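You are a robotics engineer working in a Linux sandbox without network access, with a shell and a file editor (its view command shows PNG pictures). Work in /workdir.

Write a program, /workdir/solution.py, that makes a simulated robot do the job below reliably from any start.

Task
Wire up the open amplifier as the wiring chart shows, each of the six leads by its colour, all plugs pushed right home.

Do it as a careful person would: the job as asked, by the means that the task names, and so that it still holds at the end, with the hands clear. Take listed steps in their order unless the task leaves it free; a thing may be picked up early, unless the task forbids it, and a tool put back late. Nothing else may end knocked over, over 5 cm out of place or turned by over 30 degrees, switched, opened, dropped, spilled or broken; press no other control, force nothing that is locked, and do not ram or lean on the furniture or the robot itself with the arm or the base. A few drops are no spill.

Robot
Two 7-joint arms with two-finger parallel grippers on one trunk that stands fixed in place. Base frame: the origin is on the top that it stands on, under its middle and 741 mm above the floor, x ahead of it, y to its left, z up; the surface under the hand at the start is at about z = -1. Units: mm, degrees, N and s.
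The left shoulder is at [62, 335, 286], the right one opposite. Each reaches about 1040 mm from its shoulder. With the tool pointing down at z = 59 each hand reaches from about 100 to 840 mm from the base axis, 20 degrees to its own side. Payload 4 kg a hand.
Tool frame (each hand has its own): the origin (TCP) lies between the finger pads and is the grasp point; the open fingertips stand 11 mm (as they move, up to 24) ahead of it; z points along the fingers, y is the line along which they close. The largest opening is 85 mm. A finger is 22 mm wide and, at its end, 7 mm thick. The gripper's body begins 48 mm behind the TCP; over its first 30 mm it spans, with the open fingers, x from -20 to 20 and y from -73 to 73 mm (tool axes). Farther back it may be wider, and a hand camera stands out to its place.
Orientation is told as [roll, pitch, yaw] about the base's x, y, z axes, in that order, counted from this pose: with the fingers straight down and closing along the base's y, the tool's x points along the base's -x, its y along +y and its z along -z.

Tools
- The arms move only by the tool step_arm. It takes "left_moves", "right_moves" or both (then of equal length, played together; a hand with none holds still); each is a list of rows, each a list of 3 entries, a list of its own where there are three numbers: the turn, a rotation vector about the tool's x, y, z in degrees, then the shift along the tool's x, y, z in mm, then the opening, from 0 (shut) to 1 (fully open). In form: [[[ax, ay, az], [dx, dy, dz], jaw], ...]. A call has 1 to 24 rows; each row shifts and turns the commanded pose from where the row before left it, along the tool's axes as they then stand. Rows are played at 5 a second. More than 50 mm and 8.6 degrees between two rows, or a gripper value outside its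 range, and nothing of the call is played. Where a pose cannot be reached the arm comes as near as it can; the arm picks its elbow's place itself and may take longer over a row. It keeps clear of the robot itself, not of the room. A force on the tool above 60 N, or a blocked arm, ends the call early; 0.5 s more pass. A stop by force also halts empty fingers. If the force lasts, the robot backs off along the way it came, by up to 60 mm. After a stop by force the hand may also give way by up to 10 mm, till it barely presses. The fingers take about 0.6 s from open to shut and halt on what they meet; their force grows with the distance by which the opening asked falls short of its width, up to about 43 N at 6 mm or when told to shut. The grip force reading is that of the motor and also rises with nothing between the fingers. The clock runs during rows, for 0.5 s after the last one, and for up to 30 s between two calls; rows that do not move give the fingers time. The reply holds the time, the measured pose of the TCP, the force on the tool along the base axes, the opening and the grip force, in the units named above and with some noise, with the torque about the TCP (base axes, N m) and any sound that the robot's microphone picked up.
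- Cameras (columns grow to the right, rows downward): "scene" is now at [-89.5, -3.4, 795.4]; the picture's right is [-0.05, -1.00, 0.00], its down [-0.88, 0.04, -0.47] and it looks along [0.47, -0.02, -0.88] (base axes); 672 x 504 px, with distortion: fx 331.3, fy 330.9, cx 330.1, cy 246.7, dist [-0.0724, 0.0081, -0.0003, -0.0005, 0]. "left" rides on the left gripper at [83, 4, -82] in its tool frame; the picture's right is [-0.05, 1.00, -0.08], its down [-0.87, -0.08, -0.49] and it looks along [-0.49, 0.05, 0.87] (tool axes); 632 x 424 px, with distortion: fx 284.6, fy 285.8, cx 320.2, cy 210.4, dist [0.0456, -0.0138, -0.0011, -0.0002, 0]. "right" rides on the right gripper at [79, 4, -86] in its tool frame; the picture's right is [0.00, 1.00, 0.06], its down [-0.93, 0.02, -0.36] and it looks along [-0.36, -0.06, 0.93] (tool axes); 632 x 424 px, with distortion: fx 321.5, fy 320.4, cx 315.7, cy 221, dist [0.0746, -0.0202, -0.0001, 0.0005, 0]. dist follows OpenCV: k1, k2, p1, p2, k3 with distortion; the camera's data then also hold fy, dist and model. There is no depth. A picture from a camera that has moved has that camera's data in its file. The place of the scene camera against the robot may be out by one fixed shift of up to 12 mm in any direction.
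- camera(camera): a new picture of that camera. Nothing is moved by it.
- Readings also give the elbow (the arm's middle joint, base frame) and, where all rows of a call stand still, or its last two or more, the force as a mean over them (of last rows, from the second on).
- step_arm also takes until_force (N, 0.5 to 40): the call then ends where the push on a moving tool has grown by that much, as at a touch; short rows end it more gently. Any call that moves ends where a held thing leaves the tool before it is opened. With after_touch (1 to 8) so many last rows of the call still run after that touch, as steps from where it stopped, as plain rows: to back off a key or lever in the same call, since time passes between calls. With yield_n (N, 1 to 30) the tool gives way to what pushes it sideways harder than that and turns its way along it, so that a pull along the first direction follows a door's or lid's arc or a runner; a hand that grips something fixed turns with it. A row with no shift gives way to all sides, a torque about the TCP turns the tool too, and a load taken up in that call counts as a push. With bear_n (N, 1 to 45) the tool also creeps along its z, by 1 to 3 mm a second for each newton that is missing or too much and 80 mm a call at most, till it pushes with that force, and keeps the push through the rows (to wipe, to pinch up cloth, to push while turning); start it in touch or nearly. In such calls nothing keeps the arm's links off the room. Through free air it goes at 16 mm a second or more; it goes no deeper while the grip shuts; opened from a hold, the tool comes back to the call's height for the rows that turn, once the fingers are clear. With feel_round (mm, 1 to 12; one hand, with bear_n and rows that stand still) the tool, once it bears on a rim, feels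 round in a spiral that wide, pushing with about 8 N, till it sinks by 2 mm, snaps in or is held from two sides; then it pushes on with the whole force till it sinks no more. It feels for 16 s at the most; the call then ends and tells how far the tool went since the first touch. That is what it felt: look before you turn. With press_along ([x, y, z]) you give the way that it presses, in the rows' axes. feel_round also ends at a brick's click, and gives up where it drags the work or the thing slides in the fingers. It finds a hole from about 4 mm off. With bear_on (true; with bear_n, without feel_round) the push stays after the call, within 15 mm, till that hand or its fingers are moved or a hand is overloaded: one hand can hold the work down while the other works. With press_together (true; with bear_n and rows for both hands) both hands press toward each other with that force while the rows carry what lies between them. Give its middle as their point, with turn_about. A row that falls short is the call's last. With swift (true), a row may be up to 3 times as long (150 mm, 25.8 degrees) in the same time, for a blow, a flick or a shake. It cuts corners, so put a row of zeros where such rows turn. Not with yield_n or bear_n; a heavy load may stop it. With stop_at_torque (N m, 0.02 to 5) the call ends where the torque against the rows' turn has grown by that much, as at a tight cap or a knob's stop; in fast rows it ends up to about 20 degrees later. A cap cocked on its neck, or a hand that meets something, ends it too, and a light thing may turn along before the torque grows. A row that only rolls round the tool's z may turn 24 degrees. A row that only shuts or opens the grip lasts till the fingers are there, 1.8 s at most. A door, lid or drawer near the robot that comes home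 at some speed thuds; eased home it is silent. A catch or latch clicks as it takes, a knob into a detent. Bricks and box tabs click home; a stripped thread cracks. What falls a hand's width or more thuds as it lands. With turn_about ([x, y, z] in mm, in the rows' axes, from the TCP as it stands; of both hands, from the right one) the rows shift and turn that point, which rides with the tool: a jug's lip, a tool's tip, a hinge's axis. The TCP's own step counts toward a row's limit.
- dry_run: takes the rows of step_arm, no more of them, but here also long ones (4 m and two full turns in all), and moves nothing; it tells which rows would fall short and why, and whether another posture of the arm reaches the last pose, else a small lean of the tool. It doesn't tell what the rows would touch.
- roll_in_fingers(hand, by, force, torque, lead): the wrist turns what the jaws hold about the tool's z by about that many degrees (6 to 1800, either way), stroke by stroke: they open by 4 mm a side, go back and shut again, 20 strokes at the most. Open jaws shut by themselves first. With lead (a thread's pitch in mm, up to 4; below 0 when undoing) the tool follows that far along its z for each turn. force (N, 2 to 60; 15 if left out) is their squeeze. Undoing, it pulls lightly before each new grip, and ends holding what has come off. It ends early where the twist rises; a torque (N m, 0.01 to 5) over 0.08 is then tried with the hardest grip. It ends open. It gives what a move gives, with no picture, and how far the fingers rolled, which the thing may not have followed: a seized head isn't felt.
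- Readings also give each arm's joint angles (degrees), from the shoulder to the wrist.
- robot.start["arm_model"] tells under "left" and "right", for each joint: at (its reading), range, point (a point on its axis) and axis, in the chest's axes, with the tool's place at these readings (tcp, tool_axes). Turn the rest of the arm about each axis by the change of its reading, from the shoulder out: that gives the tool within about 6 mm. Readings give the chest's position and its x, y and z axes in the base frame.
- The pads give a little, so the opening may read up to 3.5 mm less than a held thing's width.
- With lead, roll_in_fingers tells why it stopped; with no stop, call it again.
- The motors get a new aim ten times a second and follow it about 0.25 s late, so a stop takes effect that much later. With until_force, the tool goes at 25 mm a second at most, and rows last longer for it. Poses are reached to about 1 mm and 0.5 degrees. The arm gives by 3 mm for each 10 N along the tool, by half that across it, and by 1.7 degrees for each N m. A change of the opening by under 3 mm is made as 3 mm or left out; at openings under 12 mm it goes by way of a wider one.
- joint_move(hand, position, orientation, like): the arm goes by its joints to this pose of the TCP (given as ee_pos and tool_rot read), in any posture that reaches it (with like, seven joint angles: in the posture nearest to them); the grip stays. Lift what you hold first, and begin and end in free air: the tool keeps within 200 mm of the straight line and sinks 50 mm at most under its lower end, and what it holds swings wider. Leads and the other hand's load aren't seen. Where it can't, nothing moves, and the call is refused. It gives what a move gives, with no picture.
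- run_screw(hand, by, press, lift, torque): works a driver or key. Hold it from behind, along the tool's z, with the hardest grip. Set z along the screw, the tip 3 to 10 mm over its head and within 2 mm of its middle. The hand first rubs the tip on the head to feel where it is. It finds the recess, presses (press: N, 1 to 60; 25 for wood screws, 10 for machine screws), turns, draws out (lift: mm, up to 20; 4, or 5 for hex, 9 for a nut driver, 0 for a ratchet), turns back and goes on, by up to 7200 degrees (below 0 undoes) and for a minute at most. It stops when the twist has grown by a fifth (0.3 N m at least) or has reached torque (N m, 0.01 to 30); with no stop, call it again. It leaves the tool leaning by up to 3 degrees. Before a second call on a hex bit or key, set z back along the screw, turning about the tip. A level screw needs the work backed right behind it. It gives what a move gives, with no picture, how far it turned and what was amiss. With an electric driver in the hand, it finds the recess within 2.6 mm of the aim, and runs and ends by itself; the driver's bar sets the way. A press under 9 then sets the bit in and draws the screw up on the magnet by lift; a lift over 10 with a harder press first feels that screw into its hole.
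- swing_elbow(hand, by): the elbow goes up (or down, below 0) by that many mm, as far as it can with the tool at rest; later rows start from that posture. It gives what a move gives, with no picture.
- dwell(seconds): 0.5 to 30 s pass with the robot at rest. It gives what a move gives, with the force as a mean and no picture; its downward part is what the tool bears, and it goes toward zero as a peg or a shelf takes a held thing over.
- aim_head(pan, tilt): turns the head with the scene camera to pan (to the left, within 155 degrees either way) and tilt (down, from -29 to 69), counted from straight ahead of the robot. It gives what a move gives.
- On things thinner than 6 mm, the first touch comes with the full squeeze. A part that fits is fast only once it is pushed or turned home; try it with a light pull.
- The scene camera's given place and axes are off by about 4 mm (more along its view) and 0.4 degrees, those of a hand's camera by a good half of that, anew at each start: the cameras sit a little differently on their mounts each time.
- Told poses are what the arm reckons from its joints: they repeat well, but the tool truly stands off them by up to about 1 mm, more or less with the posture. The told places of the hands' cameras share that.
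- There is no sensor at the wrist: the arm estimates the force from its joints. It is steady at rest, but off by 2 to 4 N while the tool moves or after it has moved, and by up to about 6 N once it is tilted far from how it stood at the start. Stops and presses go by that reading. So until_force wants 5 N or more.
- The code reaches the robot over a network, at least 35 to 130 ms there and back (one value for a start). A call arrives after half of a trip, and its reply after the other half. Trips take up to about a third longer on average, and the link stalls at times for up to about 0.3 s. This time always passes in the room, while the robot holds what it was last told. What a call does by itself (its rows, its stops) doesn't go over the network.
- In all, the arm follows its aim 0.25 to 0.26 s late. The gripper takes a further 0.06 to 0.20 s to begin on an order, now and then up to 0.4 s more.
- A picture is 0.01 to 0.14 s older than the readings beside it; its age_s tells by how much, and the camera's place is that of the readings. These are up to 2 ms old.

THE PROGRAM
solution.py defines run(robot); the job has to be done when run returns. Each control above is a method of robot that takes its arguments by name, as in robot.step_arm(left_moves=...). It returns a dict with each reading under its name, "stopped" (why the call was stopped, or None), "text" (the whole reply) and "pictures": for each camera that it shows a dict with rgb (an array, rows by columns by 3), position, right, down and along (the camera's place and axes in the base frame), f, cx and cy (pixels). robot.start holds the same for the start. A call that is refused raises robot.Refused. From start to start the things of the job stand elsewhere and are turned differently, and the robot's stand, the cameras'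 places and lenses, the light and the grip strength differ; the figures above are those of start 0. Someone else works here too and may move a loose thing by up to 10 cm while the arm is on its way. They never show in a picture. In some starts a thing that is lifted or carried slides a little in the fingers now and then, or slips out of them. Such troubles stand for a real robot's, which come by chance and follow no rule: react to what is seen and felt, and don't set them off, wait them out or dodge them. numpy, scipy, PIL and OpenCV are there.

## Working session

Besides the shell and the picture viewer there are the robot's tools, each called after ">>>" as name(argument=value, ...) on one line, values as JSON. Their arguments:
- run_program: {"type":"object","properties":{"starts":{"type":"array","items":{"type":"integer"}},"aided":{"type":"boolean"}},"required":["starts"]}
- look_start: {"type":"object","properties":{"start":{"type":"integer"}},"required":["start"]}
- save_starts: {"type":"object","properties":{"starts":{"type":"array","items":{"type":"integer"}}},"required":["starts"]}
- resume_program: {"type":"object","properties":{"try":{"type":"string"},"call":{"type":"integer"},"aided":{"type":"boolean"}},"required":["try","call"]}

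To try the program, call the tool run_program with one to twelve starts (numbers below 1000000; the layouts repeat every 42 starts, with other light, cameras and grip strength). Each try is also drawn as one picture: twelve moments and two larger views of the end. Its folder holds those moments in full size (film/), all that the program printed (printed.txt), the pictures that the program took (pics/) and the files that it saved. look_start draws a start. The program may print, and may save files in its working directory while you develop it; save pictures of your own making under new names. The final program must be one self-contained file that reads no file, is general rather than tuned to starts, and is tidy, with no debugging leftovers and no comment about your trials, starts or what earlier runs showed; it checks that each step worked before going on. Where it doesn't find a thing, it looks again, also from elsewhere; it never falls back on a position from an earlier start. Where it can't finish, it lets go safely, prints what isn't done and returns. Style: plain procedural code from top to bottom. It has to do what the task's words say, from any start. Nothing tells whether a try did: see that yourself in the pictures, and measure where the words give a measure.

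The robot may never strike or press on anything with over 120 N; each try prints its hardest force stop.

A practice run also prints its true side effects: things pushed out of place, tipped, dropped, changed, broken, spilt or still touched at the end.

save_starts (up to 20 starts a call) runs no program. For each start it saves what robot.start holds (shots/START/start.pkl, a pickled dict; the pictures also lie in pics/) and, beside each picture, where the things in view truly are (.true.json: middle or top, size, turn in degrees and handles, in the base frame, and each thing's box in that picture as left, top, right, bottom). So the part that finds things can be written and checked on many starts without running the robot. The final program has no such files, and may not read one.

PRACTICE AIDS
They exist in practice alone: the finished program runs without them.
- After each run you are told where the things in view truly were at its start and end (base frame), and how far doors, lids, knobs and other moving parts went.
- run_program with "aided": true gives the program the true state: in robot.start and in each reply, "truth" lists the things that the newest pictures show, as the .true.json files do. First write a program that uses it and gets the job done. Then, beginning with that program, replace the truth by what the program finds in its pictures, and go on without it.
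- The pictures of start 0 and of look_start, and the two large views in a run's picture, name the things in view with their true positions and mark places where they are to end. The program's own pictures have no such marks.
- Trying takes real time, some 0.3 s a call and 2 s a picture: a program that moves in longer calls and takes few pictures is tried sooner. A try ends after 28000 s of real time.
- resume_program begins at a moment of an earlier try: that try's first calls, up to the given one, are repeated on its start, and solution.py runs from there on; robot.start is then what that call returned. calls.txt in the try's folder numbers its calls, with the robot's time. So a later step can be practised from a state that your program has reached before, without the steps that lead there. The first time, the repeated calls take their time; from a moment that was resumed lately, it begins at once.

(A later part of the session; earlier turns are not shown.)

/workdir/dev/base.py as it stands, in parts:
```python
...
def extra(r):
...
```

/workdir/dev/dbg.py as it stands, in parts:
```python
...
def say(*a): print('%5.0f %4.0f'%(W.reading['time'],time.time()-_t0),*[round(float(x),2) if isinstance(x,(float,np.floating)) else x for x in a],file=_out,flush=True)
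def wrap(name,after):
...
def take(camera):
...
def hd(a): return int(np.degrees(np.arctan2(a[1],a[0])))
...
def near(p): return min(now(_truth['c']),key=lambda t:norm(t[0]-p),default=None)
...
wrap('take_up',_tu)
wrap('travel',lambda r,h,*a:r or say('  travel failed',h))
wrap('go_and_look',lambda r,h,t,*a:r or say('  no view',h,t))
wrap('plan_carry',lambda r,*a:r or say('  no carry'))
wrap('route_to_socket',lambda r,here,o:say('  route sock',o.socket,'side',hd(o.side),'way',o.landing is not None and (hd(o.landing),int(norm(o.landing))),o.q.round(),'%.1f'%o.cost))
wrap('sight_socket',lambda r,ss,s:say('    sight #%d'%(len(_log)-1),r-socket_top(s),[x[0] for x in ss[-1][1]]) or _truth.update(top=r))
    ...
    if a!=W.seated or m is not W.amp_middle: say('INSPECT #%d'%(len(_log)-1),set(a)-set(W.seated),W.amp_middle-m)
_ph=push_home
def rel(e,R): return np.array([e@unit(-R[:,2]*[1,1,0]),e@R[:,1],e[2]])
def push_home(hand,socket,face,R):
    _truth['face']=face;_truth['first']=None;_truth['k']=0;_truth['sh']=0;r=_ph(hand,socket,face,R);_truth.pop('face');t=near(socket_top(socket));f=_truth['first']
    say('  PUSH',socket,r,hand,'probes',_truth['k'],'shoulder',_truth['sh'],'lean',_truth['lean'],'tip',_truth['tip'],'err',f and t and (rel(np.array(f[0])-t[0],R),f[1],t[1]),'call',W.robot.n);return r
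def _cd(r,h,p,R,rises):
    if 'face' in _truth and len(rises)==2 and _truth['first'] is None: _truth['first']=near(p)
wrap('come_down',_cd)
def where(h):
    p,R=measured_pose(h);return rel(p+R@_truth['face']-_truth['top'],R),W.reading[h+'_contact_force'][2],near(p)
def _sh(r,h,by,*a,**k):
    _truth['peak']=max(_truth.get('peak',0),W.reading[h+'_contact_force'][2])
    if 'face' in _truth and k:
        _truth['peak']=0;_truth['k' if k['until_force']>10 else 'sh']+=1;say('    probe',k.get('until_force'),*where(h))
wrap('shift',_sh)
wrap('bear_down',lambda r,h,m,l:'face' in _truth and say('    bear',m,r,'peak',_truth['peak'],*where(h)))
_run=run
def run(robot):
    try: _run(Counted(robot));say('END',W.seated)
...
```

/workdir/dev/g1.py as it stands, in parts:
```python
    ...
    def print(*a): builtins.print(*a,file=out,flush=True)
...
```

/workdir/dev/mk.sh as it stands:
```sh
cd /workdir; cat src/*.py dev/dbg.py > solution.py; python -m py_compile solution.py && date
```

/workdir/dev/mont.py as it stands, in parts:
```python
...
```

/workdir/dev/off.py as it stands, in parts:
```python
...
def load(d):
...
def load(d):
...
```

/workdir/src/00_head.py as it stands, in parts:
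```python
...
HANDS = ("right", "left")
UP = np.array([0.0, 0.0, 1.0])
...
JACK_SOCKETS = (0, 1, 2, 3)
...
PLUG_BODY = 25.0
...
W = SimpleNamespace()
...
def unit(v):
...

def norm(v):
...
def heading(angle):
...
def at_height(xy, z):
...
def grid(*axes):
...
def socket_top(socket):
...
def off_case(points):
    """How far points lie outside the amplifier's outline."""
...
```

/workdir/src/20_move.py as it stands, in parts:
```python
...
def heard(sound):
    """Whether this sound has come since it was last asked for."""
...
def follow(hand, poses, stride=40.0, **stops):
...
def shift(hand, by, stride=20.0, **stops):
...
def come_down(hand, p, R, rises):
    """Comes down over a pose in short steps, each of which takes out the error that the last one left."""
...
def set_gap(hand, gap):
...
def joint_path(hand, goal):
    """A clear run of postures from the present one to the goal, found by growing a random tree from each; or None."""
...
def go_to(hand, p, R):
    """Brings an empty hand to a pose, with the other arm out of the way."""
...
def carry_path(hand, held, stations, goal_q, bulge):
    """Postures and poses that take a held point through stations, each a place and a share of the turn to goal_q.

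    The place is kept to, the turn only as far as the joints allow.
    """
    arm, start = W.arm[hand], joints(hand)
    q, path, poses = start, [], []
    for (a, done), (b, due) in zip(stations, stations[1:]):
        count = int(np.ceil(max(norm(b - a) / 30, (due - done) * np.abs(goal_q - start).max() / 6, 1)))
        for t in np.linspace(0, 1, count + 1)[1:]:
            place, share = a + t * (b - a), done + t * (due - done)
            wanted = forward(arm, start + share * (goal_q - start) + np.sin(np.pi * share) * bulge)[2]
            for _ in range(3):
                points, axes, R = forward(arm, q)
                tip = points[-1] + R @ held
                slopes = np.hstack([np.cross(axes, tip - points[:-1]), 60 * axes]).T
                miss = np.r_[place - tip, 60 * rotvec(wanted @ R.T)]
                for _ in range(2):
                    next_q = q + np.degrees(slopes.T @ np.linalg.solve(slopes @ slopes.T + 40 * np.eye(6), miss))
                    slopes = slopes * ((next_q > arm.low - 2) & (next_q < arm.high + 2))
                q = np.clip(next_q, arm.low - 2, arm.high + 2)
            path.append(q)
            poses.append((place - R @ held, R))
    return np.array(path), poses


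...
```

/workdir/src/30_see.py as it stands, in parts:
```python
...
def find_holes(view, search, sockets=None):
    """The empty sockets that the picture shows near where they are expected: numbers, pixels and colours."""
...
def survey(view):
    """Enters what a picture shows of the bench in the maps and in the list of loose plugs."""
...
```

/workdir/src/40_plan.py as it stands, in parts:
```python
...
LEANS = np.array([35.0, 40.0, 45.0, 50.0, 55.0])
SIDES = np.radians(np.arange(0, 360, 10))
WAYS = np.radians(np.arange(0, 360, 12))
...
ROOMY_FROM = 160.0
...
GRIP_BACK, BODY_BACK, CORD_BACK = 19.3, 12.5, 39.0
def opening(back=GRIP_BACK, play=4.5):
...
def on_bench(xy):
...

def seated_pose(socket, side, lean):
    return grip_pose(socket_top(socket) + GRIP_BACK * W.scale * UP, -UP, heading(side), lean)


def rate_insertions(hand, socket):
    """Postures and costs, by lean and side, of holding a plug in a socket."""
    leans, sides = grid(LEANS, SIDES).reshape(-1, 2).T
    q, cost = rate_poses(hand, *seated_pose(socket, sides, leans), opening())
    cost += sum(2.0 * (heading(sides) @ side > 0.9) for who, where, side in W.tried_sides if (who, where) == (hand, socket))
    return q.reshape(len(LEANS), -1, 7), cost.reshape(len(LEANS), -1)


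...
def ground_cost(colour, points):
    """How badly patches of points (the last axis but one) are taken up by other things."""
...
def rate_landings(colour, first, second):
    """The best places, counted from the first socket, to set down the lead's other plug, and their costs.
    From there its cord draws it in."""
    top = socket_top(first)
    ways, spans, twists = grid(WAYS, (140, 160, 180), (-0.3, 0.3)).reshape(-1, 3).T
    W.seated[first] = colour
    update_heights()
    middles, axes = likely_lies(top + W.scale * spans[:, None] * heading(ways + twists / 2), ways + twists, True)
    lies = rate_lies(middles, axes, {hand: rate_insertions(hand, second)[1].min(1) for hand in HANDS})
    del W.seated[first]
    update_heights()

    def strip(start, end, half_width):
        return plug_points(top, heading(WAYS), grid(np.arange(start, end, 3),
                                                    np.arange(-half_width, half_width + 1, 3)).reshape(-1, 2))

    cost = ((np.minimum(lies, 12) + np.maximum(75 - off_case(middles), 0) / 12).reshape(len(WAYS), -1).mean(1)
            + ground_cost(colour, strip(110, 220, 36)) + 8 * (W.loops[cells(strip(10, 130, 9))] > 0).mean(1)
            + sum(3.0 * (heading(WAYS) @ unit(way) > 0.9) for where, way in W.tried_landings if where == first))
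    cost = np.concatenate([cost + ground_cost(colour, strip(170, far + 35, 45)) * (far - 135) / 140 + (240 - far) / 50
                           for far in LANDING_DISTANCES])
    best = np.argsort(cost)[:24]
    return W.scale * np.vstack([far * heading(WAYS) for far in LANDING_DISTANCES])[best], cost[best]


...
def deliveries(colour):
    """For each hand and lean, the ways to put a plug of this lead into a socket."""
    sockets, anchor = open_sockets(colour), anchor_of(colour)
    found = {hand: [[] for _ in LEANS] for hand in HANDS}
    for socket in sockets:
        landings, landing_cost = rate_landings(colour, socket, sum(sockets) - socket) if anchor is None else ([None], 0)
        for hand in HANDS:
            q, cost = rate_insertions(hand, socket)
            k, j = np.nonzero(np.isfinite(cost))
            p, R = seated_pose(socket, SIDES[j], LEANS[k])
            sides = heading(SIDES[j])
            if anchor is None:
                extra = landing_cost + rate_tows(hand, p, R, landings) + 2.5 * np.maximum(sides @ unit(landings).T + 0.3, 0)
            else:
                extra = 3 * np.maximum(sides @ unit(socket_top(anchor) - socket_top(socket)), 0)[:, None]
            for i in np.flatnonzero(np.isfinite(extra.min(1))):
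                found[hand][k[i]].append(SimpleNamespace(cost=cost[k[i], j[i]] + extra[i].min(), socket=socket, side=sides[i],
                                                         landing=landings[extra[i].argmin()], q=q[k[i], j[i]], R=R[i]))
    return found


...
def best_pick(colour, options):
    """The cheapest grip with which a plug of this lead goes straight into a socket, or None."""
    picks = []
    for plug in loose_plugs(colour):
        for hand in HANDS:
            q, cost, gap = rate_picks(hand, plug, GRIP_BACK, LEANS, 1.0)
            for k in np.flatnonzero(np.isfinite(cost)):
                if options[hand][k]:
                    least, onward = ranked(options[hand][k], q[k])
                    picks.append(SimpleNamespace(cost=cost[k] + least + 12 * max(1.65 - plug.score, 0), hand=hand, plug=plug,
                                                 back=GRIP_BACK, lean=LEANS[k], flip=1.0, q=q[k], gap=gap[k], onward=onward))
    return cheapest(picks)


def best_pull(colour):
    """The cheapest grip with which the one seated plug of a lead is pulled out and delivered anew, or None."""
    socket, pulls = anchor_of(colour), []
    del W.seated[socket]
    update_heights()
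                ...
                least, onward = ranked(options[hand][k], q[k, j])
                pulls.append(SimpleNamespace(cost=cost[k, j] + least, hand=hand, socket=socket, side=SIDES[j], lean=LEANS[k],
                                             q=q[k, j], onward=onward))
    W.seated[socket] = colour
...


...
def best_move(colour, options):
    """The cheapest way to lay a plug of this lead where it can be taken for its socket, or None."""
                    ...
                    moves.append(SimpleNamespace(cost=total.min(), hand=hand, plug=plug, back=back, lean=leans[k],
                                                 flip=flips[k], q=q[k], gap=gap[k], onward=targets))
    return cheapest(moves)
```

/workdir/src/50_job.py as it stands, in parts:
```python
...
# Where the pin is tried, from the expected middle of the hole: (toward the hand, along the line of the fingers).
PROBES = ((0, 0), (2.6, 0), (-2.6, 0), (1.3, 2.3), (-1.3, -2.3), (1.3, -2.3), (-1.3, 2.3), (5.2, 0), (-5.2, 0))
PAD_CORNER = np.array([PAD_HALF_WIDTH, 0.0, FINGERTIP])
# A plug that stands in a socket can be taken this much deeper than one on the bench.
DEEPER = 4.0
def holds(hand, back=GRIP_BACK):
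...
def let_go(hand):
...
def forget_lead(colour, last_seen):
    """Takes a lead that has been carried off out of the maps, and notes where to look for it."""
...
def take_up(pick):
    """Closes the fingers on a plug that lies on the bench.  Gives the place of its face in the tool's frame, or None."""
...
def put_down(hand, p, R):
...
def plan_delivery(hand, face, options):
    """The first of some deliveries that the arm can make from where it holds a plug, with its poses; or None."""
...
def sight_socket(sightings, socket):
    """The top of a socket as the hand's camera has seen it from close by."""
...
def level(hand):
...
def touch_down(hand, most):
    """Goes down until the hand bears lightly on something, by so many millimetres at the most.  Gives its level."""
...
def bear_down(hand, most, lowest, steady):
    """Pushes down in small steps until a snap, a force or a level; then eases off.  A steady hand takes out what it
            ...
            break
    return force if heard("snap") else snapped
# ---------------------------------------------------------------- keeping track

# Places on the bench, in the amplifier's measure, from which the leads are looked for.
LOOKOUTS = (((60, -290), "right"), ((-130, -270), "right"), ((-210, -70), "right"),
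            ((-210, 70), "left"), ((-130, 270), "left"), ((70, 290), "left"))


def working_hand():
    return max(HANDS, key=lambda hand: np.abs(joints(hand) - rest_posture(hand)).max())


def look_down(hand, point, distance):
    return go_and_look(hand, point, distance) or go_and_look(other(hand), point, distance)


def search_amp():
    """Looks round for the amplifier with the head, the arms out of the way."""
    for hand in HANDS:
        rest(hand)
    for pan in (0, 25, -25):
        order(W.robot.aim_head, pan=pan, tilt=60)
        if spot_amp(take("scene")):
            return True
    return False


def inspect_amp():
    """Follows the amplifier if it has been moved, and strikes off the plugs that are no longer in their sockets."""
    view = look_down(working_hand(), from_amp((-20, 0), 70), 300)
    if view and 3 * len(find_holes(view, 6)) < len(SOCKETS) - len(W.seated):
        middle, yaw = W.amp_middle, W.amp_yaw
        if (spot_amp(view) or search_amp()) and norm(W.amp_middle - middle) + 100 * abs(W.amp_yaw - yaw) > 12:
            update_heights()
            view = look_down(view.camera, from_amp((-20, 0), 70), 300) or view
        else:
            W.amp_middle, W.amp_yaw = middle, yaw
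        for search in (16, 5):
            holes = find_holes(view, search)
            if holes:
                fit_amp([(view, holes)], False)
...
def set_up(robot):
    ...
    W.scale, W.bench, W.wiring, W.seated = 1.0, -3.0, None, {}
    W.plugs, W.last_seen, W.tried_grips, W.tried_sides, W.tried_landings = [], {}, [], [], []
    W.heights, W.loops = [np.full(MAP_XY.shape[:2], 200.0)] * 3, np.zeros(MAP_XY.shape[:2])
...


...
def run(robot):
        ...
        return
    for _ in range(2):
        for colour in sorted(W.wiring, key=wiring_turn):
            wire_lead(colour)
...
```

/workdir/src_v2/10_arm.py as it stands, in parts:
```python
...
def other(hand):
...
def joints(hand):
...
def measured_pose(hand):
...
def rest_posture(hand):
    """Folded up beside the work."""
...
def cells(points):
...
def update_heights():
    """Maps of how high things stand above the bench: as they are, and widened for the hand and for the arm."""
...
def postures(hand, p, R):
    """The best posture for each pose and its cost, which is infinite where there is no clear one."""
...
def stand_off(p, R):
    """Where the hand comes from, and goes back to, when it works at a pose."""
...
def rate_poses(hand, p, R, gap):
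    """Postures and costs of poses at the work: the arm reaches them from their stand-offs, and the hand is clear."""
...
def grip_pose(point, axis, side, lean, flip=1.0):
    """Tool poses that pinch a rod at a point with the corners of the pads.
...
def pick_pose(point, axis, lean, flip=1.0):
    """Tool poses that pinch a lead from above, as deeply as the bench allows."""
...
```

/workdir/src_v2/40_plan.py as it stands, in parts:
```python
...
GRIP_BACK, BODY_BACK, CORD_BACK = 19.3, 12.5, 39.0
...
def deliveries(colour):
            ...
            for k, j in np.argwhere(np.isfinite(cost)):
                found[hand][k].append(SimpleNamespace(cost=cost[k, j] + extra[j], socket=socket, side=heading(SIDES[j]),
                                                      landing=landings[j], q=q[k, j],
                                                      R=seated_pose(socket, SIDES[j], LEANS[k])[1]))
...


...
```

```bash
cd /workdir && ls runs | tail -30; for s in 0 1 2 3 4 5 6 7; do echo == $s; grep -h "bear 19 False" runs/017_start$s/log.txt | cut -c1-150; grep -h "take_up" runs/017_start$s/log.txt | head -2 | cut -c1-120; done
```

```text
010_start8
011_start1
011_start10
011_start12
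011_start13
011_start15
011_start16
011_start17
011_start18
011_start2
011_start4
011_start50
011_start6
012_start0
012_start1
013_start1
014_start1
015_start1
016_start1
017_start0
017_start1
017_start2
017_start3
017_start4
017_start5
017_start6
017_start7
018_start6
019_start6
020_start6
== 0
 1268 1334     bear 19 False peak 18.9 [0.2 0.2 2.5] 4.2 None
  125   94   take_up [ 8.4  0.  32.2] back 19.3 gap 13.1 43.0 tip z 0.82 ([180.0, 138.0, 5.0], 90) call 47
  177  133   take_up [-8.3 -0.  26. ] back 12.5 gap 13.1 42.4 tip z 0.77 ([180.0, 139.0, 5.0], 90) call 71
== 1
  807  751     bear 19 False peak 23.1 [ 1.2 -0.6  3.9] 5.9 ([309.0, -112.0, 60.0], 3)
 1008  979     bear 19 False peak 19.9 [ 0.1 -0.4  0.6] 4.4 ([304.0, 111.0, 55.0], 2)
 1150 1175     bear 19 False peak 21.2 [ 1.4 -0.2  3.4] 3.7 None
  125   90   take_up [-13.8   0.   17.8] back 12.5 gap 13.6 34.0 tip z 1.06 ([151.0, 111.0, 3.0], 90) call 42
  154  120   take_up FAILED back 19.3 gap 23.2 0.1 tip z 95.23 ([63.0, 153.0, 3.0], 90) call 57
== 2
  432  373     bear 19 False peak 19.8 [0.3 0.1 2.6] 3.4 ([300.0, -75.0, 55.0], 1)
  889  893     bear 19 False peak 21.2 [-0.6 -0.9  2.2] 5.1 ([261.0, 31.0, 53.0], 2)
  117   85   take_up [ 4.  -0.  34.6] back 19.3 gap 13.5 32.9 tip z 0.83 ([332.0, 209.0, 0.0], 90) call 41
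  186  142   take_up [-12.7   0.   17.5] back 12.5 gap 13.2 32.7 tip z 1.06 ([319.0, 186.0, 3.0], 75) call 73
== 3
  522  404     bear 19 False peak 13.0 [ 0.1 -0.3  4.9] -1.8 ([277.0, -27.0, 52.0], 2)
  786  722     bear 19 False peak 22.6 [-1.   0.1  2.8] 9.5 ([253.0, 33.0, 49.0], 0)
  885  893     bear 19 False peak 22.3 [-2.   0.5  3.1] 5.5 ([239.0, -65.0, 51.0], 6)
 1392 1477     bear 19 False peak 22.2 [-1.5  0.3  2.2] 6.2 None
 1540 1655     bear 19 False peak 21.4 [ 1.2 -1.   2.6] 3.6 None
  145  102   take_up [16.4  0.  14.4] back 12.5 gap 13.3 31.1 tip z 0.58 ([156.0, 110.0, -3.0], 90) call 43
  193  136   take_up FAILED back 19.3 gap 21.6 0.1 tip z 497.0 ([16.0, 150.0, -3.0], 90) call 60
== 4
  252  217     bear 19 False peak 18.4 [-0.4 -0.5  1.2] 4.0 ([365.0, 41.0, 51.0], 1)
  561  548     bear 19 False peak 20.6 [-1.4 -0.5  3.3] 5.6 ([269.0, -23.0, 52.0], 4)
  690  718     bear 19 False peak 21.9 [-0.9 -0.7  2.7] 3.9 ([269.0, -23.0, 51.0], 2)
  762  818     bear 19 False peak 18.6 [ 0.2 -0.2  3.3] 4.7 ([278.0, -64.0, 53.0], 1)
  829  928     bear 19 False peak 17.8 [0.5 0.1 4.7] 3.8 ([278.0, -64.0, 54.0], 1)
  902 1028     bear 19 False peak 18.4 [ 0.2 -0.4  3.3] 2.0 ([361.0, -61.0, 53.0], 1)
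 1044 1203     bear 19 False peak 19.1 [-0.3  0.5  2.4] 5.0 ([283.0, 73.0, 51.0], 0)
 1187 1360     bear 19 False peak 16.8 [-1.2 -0.4  4.8] 3.9 None
 1303 1467     bear 19 False peak 18.0 [-1.9 -0.3  3.4] 3.4 None
  126   92   take_up [-11.8   0.   18.5] back 12.5 gap 12.0 28.7 tip z 1.07 ([225.0, 251.0, 3.0], 90) call 42
  175  126   take_up [ 4.4  0.  34.3] back 19.3 gap 12.4 28.7 tip z 1.17 ([272.0, 264.0, 3.0], 90) call 64
== 5
  270  230     bear 19 False peak 20.6 [-0.7 -0.4  3.4] 5.0 ([410.0, 113.0, 60.0], 1)
  454  418     bear 19 False peak 16.9 [-1.  -0.3  3.6] 2.6 ([342.0, -20.0, 61.0], 4)
  837  870     bear 19 False peak 17.9 [-1.1 -0.3  3.7] 5.7 ([399.0, -62.0, 61.0], 5)
  969 1018     bear 19 False peak 18.2 [ 0.  -0.5  2.9] 3.1 ([314.0, 87.0, 58.0], 2)
  122   89   take_up [-13.6  -0.   18. ] back 12.5 gap 13.7 33.7 tip z 1.13 ([177.0, 114.0, 5.0], 90) call 43
  167  127   take_up [ 9.6  0.  33.1] back 19.3 gap 13.7 34.1 tip z 0.87 ([109.0, 134.0, 5.0], 90) call 67
== 6
  336  296     bear 19 False peak 18.2 [-6.5 -0.1  2.9] 4.4 ([364.0, 125.0, 48.0], 16)
  539  518     bear 19 False peak 20.9 [-0.1 -0.1  3.5] 6.2 ([371.0, 22.0, 47.0], 1)
  740  781     bear 19 False peak 21.5 [ 4.1  1.5 -1. ] 5.9 ([292.0, 50.0, 42.0], 22)
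 1386 1530     bear 19 False peak 21.2 [-0.7 -0.7  2.1] 5.8 ([377.0, -31.0, 45.0], 2)
 1484 1682     bear 19 False peak 19.5 [-2.5  0.6  4.2] 4.6 ([293.0, -44.0, 46.0], 9)
 1550 1781     bear 19 False peak 18.6 [2.2 0.5 2.3] 3.1 ([377.0, -33.0, 47.0], 4)
 1638 1903     bear 19 False peak 18.6 [-1.8  0.3  2.2] 1.2 ([280.0, 88.0, 45.0], 4)
 1774 2069     bear 19 False peak 21.2 [-1.2 -0.3  3.5] 5.4 None
 1998 2307     bear 19 False peak 18.5 [-2.  -0.3  2.4] 1.3 ([361.0, 125.0, 47.0], 6)
  128   96   take_up [-11.8  -0.   18.3] back 12.5 gap 11.9 30.4 tip z 0.73 ([197.0, 214.0, -3.0], 90) call 53
  171  132   take_up FAILED back 39.0 gap 11.9 0.0 tip z 176.64 ([219.0, 251.0, -2.0], 81) call 76
== 7
  528  476     bear 19 False peak 17.1 [ 0.3 -0.6  3.5] 1.7 ([273.0, -4.0, 50.0], 3)
  914  884     bear 19 False peak 21.3 [ 1.  -0.8  3.4] 6.2 ([192.0, -70.0, 49.0], 4)
  124   92   take_up FAILED back 12.5 gap 21.1 0.2 tip z 496.72 ([37.0, 110.0, -3.0], 90) call 37
  164  120   take_up [-12.8  -0.   17.9] back 12.5 gap 12.8 34.7 tip z 0.65 ([37.0, 110.0, -3.0], 90) call 56
```

```bash
cd /workdir && python - <<'EOF'
import re
s=open('src/50_job.py').read()
new='''    return force if heard("snap") else snapped


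def feel_for_hole(hand, face, option):
    """Sets the pin of the held plug into a socket's hole, where it sinks lower than on the flat beside it.
    Gives the socket's top and the place that the hand will have when the plug is home; or None."""
    socket, R = option.socket, option.R
    pin = W.scale * (13 if socket in JACK_SOCKETS else 9) * UP
    sightings = []
    for aside, rise in ((0, 22), (5, 12)):
        view = take(hand)
        sightings.append((view, find_holes(view, 7)))
        top = sight_socket(sightings, socket)
        touch = top + pin - R @ face
        if not come_down(hand, touch + aside * R[:, 1], R, (rise,)):
            return None
    if not any(holes for _, holes in sightings):
        return None
    heard("snap")
    flat = touch_down(hand, 16)
    for along, across in PROBES if -3 < flat - touch[2] < 10 else ():
        aside = along * option.side + across * R[:, 1]
        spot = at_height(touch + aside, flat)
        if not (shift(hand, 7 * UP) and come_down(hand, spot, R, (4, 2.5, -3.5)) and holds(hand)):
            return None
        if level(hand) < flat - 0.7:
            return top + aside / 2, spot - pin
    return None


def press_shoulder(hand, top, option):
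    """Pushes home a plug that stands in its socket, with the pads' corners on its back end, on both sides of the cord.

    That gives more force than the grip does.  A plug that snaps late and springs back has a cord caught under it.
    """
    home = top + PLUG_BODY * W.scale * UP - option.R @ PAD_CORNER + (option.lean - 52) / 10 * option.side
    set_gap(hand, opening())
    if not come_down(hand, home, option.R, (17, 13, 10)):
        return False
    set_gap(hand, 5.5)
    before = touch_down(hand, 14)
    force = bear_down(hand, 50, home[2] - 3.5, True) if before > home[2] - 3 else None
    if force is None or force < 26 or W.sprung.count(option.socket) > 1:
        return force is not None
    shift(hand, 7 * UP)
    if before - touch_down(hand, 12) > 3:
        return True
    W.sprung.append(option.socket)
    return False


def take_standing(hand, top, grip):
    """Closes the open fingers on a plug that stands in a socket."""
    p, R = seated_pose(top - DEEPER * grip.side, grip.side, grip.lean)
    if follow(hand, [(p - 12 * R[:, 2] + 4 * UP, R)], 16.0) and follow(hand, [(p, R)], until_force=9):
        set_gap(hand, 0.0)
    return holds(hand)


def pull_out(hand):
    shift(hand, 24 * UP, 3.0)
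    return holds(hand)


def push_home(hand, face, option):
    """Pushes a plug into its socket until it has snapped, or withstands a pull.  Failing that, takes it out again."""
    found = feel_for_hole(hand, face, option)
    if found is None:
        return False
    top, home = found
    if bear_down(hand, 19, home[2] - 2.5, False) is not None:
        return True
    astray = measured_pose(hand)[0] - home
    if astray[2] < 0.3 or norm(astray[:2]) > 3.5:
        return False
    if press_shoulder(hand, top, option):
        return True
    set_gap(hand, opening())
    return take_standing(hand, top + 2 * UP, option) and not pull_out(hand)


def stand_aside(hand, colour, face, mate):
    """Brings an upright plug down to a free spot of the bench, a little way from the lead's other plug."""
    p, R = measured_pose(hand)
    ways, heights = grid(WAYS, (16, 30, 50, 90)).reshape(-1, 2).T
    spots = at_height(mate + 80 * heading(ways), W.bench + heights)
    cost = (np.minimum(rate_poses(hand, spots - R @ face, np.tile(R, (len(spots), 1, 1)), opening())[1], 50) + heights / 8
            + ground_cost(colour, spots[:, None] + 25 * heading(WAYS)) + np.maximum(80 - off_case(spots), 0) / 8
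            + np.maximum(ROOMY_FROM - spots[:, 0], 0) / 25)
    end = spots[cost.argmin()] - R @ face
    follow(hand, [(at_height(on_way, p[2] + 45), R) for on_way in (p, mate - R @ face, end)] + [(end, R)], 25.0)


def deliver(hand, colour, face, option):
    """Takes a held plug to a socket, pushes it home and lets go.  Failing that, lays it on the bench."""
    p, R = measured_pose(hand)
    first = option.landing is not None
    mate = socket_top(option.socket) + (170 * unit(option.landing) if first else 0)
    arrived = follow(hand, option.poses, 30.0)
    if arrived and holds(hand) and push_home(hand, face, option):
        W.seated[option.socket] = colour
        W.tried_landings += [(option.socket, option.landing)] * first
        update_heights()
        forget_lead(colour, mate)
    elif not holds(hand):
        forget_lead(colour, mate)
    else:
        W.tried_sides.append((hand, option.socket, option.side))
        reached = -1 if arrived else np.argmin([norm(on_way - measured_pose(hand)[0]) for on_way, _ in option.poses])
        if arrived and first:
            stand_aside(hand, colour, face, mate)
            forget_lead(colour, mate)
        elif shift(hand, 24 * UP, 6.0) and follow(hand, option.poses[reached::-1], 30.0):
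            return put_down(hand, p, R)
    let_go(hand)


def plug_in(pick):
    face = take_up(pick)
    if face is not None:
        option = plan_delivery(pick.hand, face, pick.onward)
        if option:
            deliver(pick.hand, pick.plug.colour, face, option)
        else:
            let_go(pick.hand)


def replug(colour, pull):
    """Pulls out the one seated plug of a lead and delivers it anew, which lays the other plug on the bench again."""
    hand, socket = pull.hand, pull.socket
    W.tried_sides.append((hand, socket, pull.side))
    p, R = seated_pose(socket_top(socket), pull.side, pull.lean)
    set_gap(hand, opening())
    if not go_to(hand, stand_off(p, R), R):
        return
    view = take(hand)
    top = sight_socket([(view, find_holes(view, 7))], socket)
    del W.seated[socket]
    update_heights()
    if take_standing(hand, top, pull):
        p, R = measured_pose(hand)
        face = (top - p) @ R * [1, 0, 1]
        option = plan_delivery(hand, face, pull.onward)
        if option and pull_out(hand):
            return deliver(hand, colour, face, option)
    W.seated[socket] = colour
    update_heights()
    let_go(hand)


'''
old='''    return force if heard("snap") else snapped
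'''
assert s.count(old)==1
s=s.replace(old,new)
s=s.replace("W.plugs, W.last_seen, W.tried_grips, W.tried_sides, W.tried_landings = [], {}, [], [], []","W.plugs, W.last_seen, W.tried_grips, W.tried_sides, W.tried_landings, W.sprung = [], {}, [], [], [], []")
s=s.replace("    for _ in range(2):\n        for colour in sorted(W.wiring","    for _ in range(3):\n        for colour in sorted(W.wiring")
s=s.replace("(-1.3, 2.3), (5.2, 0), (-5.2, 0))","(-1.3, 2.3),\n          (5.2, 0), (-5.2, 0), (0, 4.6), (0, -4.6))")
open('src/50_job.py','w').write(s)

s=open('src/40_plan.py').read()
s=s.replace('''def seated_pose(socket, side, lean):
    return grip_pose(socket_top(socket) + GRIP_BACK * W.scale * UP, -UP, heading(side), lean)''','''def seated_pose(top, side, lean):
    return grip_pose(top + GRIP_BACK * W.scale * UP, -UP, side, lean)''')
s=s.replace("rate_poses(hand, *seated_pose(socket, sides, leans), opening())","rate_poses(hand, *seated_pose(socket_top(socket), heading(sides), leans), opening())")
s=s.replace('''            p, R = seated_pose(socket, SIDES[j], LEANS[k])
            sides = heading(SIDES[j])
''','''            sides = heading(SIDES[j])
            p, R = seated_pose(socket_top(socket), sides, LEANS[k])
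''')
s=s.replace('''                found[hand][k[i]].append(SimpleNamespace(cost=cost[k[i], j[i]] + extra[i].min(), socket=socket, side=sides[i],
                                                         landing=landings[extra[i].argmin()], q=q[k[i], j[i]], R=R[i]))''','''                found[hand][k[i]].append(SimpleNamespace(cost=cost[k[i], j[i]] + extra[i].min(), socket=socket,
                                                         side=sides[i], lean=LEANS[k[i]], q=q[k[i], j[i]], R=R[i],
                                                         landing=landings[extra[i].argmin()]))''')
s=s.replace("back=GRIP_BACK, lean=LEANS[k], flip=1.0, q=q[k], gap=gap[k], onward=onward","back=GRIP_BACK, lean=LEANS[k], flip=1.0, gap=gap[k], onward=onward")
s=s.replace('''socket=socket, side=SIDES[j], lean=LEANS[k],
                                             q=q[k, j], onward=onward))''','''socket=socket, side=heading(SIDES[j]),
                                             lean=LEANS[k], onward=onward))''')
s=s.replace("flip=flips[k], q=q[k], gap=gap[k], onward=targets","flip=flips[k], gap=gap[k], onward=targets")
s=s.replace('''            + ground_cost(colour, strip(110, 220, 36)) + 8 * (W.loops[cells(strip(10, 130, 9))] > 0).mean(1)
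''','''            + ground_cost(colour, strip(110, 220, 36)) + 8 * (W.loops[cells(strip(10, 130, 9))] > 0).mean(1)
            + 10 * (W.heights[0][cells(strip(10, 200, 6))] > 68 * W.scale).any(1)
''')
open('src/40_plan.py','w').write(s)

s=open('dev/dbg.py').read()
s=s.replace("wrap('route_to_socket',lambda r,here,o:say('  route sock',o.socket,'side',hd(o.side),'way',o.landing is not None and (hd(o.landing),int(norm(o.landing))),o.q.round(),'%.1f'%o.cost))",
"wrap('plan_delivery',lambda o,h,f,os:say('  route',o and 'sock %d side %d way %s %s %.1f rank %d/%d'%(o.socket,hd(o.side),o.landing is not None and (hd(o.landing),int(norm(o.landing))),o.q.round(),o.cost,[x is o for x in os].index(True),len(os))))")
s=s.replace("wrap('plan_carry',lambda r,*a:r or say('  no carry'))\n","")
s=s.replace("wrap('travel',lambda r,h,*a:r or say('  travel failed',h))","wrap('travel',lambda r,h,q,*a:r or say('  travel failed',h,joints(h),q))\nwrap('go_to',lambda r,h,p,R:r or say('  go_to failed',h,p))\nwrap('stand_aside',lambda r,h,*a:say('  STAND ASIDE',measured_pose(h)[0]))\nwrap('take_standing',lambda r,h,*a:say('  take_standing',r,W.reading[h+'_finger_gap']))\nwrap('pull_out',lambda r,h:say('  pull_out',r,W.reading[h+'_finger_gap']))")
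a=s.index("_ph=push_home");b=s.index("_run=run")
s=s[:a]+'''_ph=push_home
def rel(e,R): return np.array([e@unit(-R[:,2]*[1,1,0]),e@R[:,1],e[2]])
def push_home(hand,face,o):
    socket,R=o.socket,o.R
    _truth['face']=face;_truth['first']=None;_truth['k']=0;_truth['sh']=0;r=_ph(hand,face,o);_truth.pop('face');t=near(socket_top(socket));f=_truth['first']
    say('  PUSH',socket,r,hand,'probes',_truth['k'],'shoulder',_truth['sh'],'lean',o.lean,'tip',_truth.get('tip'),'err',f and t and (rel(np.array(f[0])-t[0],R),f[1],t[1]),'call',W.robot.n);return r
def where(h):
    p,R=measured_pose(h);return rel(p+R@_truth['face']-_truth['top'],R),W.reading[h+'_contact_force'][2],near(p)
def _cd(r,h,p,R,rises):
    if 'face' in _truth and rises[-1]<0:
        _truth['k']+=1;say('    probe',*where(h))
        if _truth['first'] is None: _truth['first']=near(p)
wrap('come_down',_cd)
def _sh(r,h,by,*a,**k): _truth['peak']=max(_truth.get('peak',0),W.reading[h+'_contact_force'][2])
wrap('shift',_sh)
wrap('touch_down',lambda r,h,m:(say('    touch',m,*where(h)),_truth.update(peak=0,sh=_truth['sh']+(m==14))))
wrap('bear_down',lambda r,h,m,l,st:'face' in _truth and say('    bear',m,r,'peak',_truth['peak'],*where(h)))
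'''+s[b:]
open('dev/dbg.py','w').write(s)
EOF
sh dev/mk.sh; cat dev/t11.py; cat dev/off.py; python -m pyflakes src/*.py 2>/dev/null | head -1; cat src/*.py > /tmp/all.py; python -m pyflakes /tmp/all.py
```

```text
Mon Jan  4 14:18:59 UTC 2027
exec(open('dev/off.py').read())
V=load('runs/017_start3');W.seated={};update_heights()
def case(n,hand,xy,h,lean):
    W.reading=V[n].reading;W.gap[hand]=22
    ax=heading(np.radians(h));pt=on_bench(xy)-(GRIP_BACK-BODY_BACK)*ax
    p,R=pick_pose(pt,ax,np.array([lean]));q,c=rate_poses(hand,p,R,22)
    bq,bc=postures(hand,stand_off(p,R),R)
    print('from',joints(hand),'other',joints(other(hand)),'\n to',q,c,bq,bc)
    W.reading=dict(W.reading);W.reading[other(hand)+'_joint angles']=rest_posture(other(hand))
    path=np.linspace(joints(hand),q[0],20)
    points,_,RR=forward(W.arm[hand],path)
    tips,body,loops=hand_clearance(hand,points[:,-1],RR,22)
    print(arm_clearance(hand,path,joints(other(hand))).round());print(tips.round());print(body.round());print((points[:,-1,2]-W.bench-FINGERTIP).round())
    t=time.time();print(joint_path(hand,q[0]),time.time()-t)
case(23,'right',(15,149),21,55)
case(18,'left',(15,150),21,40)
case(41,'right',(-46,157),15,55)
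case(167,'right',(55,160),-11,55)
import pickle,glob,sys,time
sys.path.insert(0,'dev')
from mont import mont
exec(''.join(open(f).read() for f in sorted(glob.glob('src/*.py'))))
np.set_printoptions(precision=2,suppress=True,linewidth=200)
def load(d):
    log,w=pickle.load(open(d+'/log.pkl','rb'))
    vars(W).clear();W.white=dict.fromkeys(HANDS,np.array([1.05,1.03,.92]));vars(W).update(w);W.clutter=np.zeros(MAP_XY.shape[:2],bool);update_heights()
    V=[]
    for cam,pic,rd,tr in log:
        W.reading=rd;v=as_view(cam,pic);v.truth=tr;v.reading=rd;V.append(v)
    return V
_load=load
def load(d):
    V=_load(d)
    if '011_' in d or '010_' in d:
        for h in HANDS: W.white[h]=np.median([x[2]/x[2].mean() for v in [v for v in V if v.camera==h][:3] for x in find_holes(v,5)],0)
    return V
python3.13: No module named pyflakes
```

```bash
cd /workdir && cat > dev/t11.py <<'EOF'
exec(open('dev/off.py').read())
V=load('runs/017_start3');W.seated={};update_heights()
def case(n,hand,xy,h,lean):
    W.reading=V[n].reading;W.gap[hand]=22
    ax=heading(np.radians(h));pt=on_bench(xy)-(GRIP_BACK-BODY_BACK)*ax
    p,R=pick_pose(pt,ax,np.array([lean]));q,c=rate_poses(hand,p,R,22)
    bq,bc=postures(hand,stand_off(p,R),R)
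    print('from',joints(hand),'\n to',c,bq,bc)
    W.reading=dict(W.reading);W.reading[other(hand)+'_joint angles']=rest_posture(other(hand))
    t=time.time();print(np.array(joint_path(hand,bq[0])),time.time()-t)
case(23,'right',(15,149),21,55)
case(18,'left',(15,150),21,40)
case(41,'right',(-46,157),15,55)
case(167,'right',(55,160),-11,55)
W.tried_sides=[];W.tried_landings=[];W.tried_grips=[];W.plugs=[]
for v in V[:14]:
    W.reading=v.reading
    if v.place[2]>250: survey(v)
update_heights()
for c in ('green','red'):
    t=time.time();o=deliveries(c);print(c,time.time()-t,{h:[len(x) for x in o[h]] for h in HANDS})
    t=time.time();pk=best_pick(c,o);print(time.time()-t,pk and (pk.cost,pk.onward[0].landing))
    t=time.time();pk=best_move(c,o);print(time.time()-t,pk and pk.cost)
EOF
python dev/t11.py
```

```text
from [ 61.1  26.9   3.4 123.2 -41.8  35.8 138.8] 
 to [2.53] [[ 146.29   58.27   23.69   96.3    38.61   55.82 -138.77]] [1.68]
[[  61.1    26.9     3.4   123.2   -41.8    35.8   138.8 ]
 [  84.26  -14.47   34.9   121.91  -12.62    1.41  -63.77]
 [ 143.5   -48.47   22.85  136.92   47.28   57.44  -27.81]
 [ 141.75  -43.26    4.57  137.75    4.49   61.86   27.64]
 [ 106.8   -27.14  -52.17   86.84   -4.03   14.44  -17.57]
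 [ 146.29   58.27   23.69   96.3    38.61   55.82 -138.77]] 0.388751745223999
from [ -33.9   -8.     0.7   76.     0.3  106.  -120.3] 
 to [2.16] [[ 156.35   43.33   29.88  120.08   -0.23   56.16 -148.02]] [1.34]
[[ -33.9    -8.      0.7    76.      0.3   106.   -120.3 ]
 [ 151.69  -31.25  -42.2   141.     48.35   66.89 -114.58]
 [ 156.35   43.33   29.88  120.08   -0.23   56.16 -148.02]] 0.7073607444763184
from [ 70.   31.4  -4.1 109.2 -22.9  42.7 146.2] 
 to [0.7] [[ 134.36   61.49   -0.     78.58   46.56   79.51 -145.34]] [0.]
[[  70.     31.4    -4.1   109.2   -22.9    42.7   146.2 ]
 [ 113.     -5.69   61.83   78.9   121.29   95.09 -163.58]
 [ 120.75  -42.98  -19.68  116.03   47.64  111.   -116.92]
 [ 168.     -0.69   28.5    77.34  -45.47   47.11   25.2 ]
 [ 134.36   61.49   -0.     78.58   46.56   79.51 -145.34]] 0.6901607513427734
from [ 75.3  61.   -1.7  59.4 -11.2  95.9  77.9] 
 to [1.82] [[ 136.47   73.47   42.11   63.42    5.2    82.57 -122.35]] [1.4]
[[  75.3    61.     -1.7    59.4   -11.2    95.9    77.9 ]
 [  68.42  -13.85  100.4    63.06  -19.06   69.19  -92.41]
 [ 127.67    0.83    1.03   19.29 -110.15  107.59    6.79]
 [ 151.18   21.23  -39.49   18.     -6.68  111.   -154.31]
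 [ 136.47   73.47   42.11   63.42    5.2    82.57 -122.35]] 0.7421913146972656
green 1.6936960220336914 {'right': [6, 21, 35, 42, 42], 'left': [6, 21, 33, 40, 41]}
0.05533194541931152 (np.float64(7.057483467359484), array([-197.07, -143.18,    0.  ]))
2.839548349380493 3.880847616026596
red 1.9019534587860107 {'right': [23, 34, 45, 52, 53], 'left': [3, 13, 25, 47, 57]}
0.055942535400390625 (np.float64(5.923671757928133), array([-178.7 ,  -37.98,    0.  ]))
2.959869384765625 5.274210774122695
```

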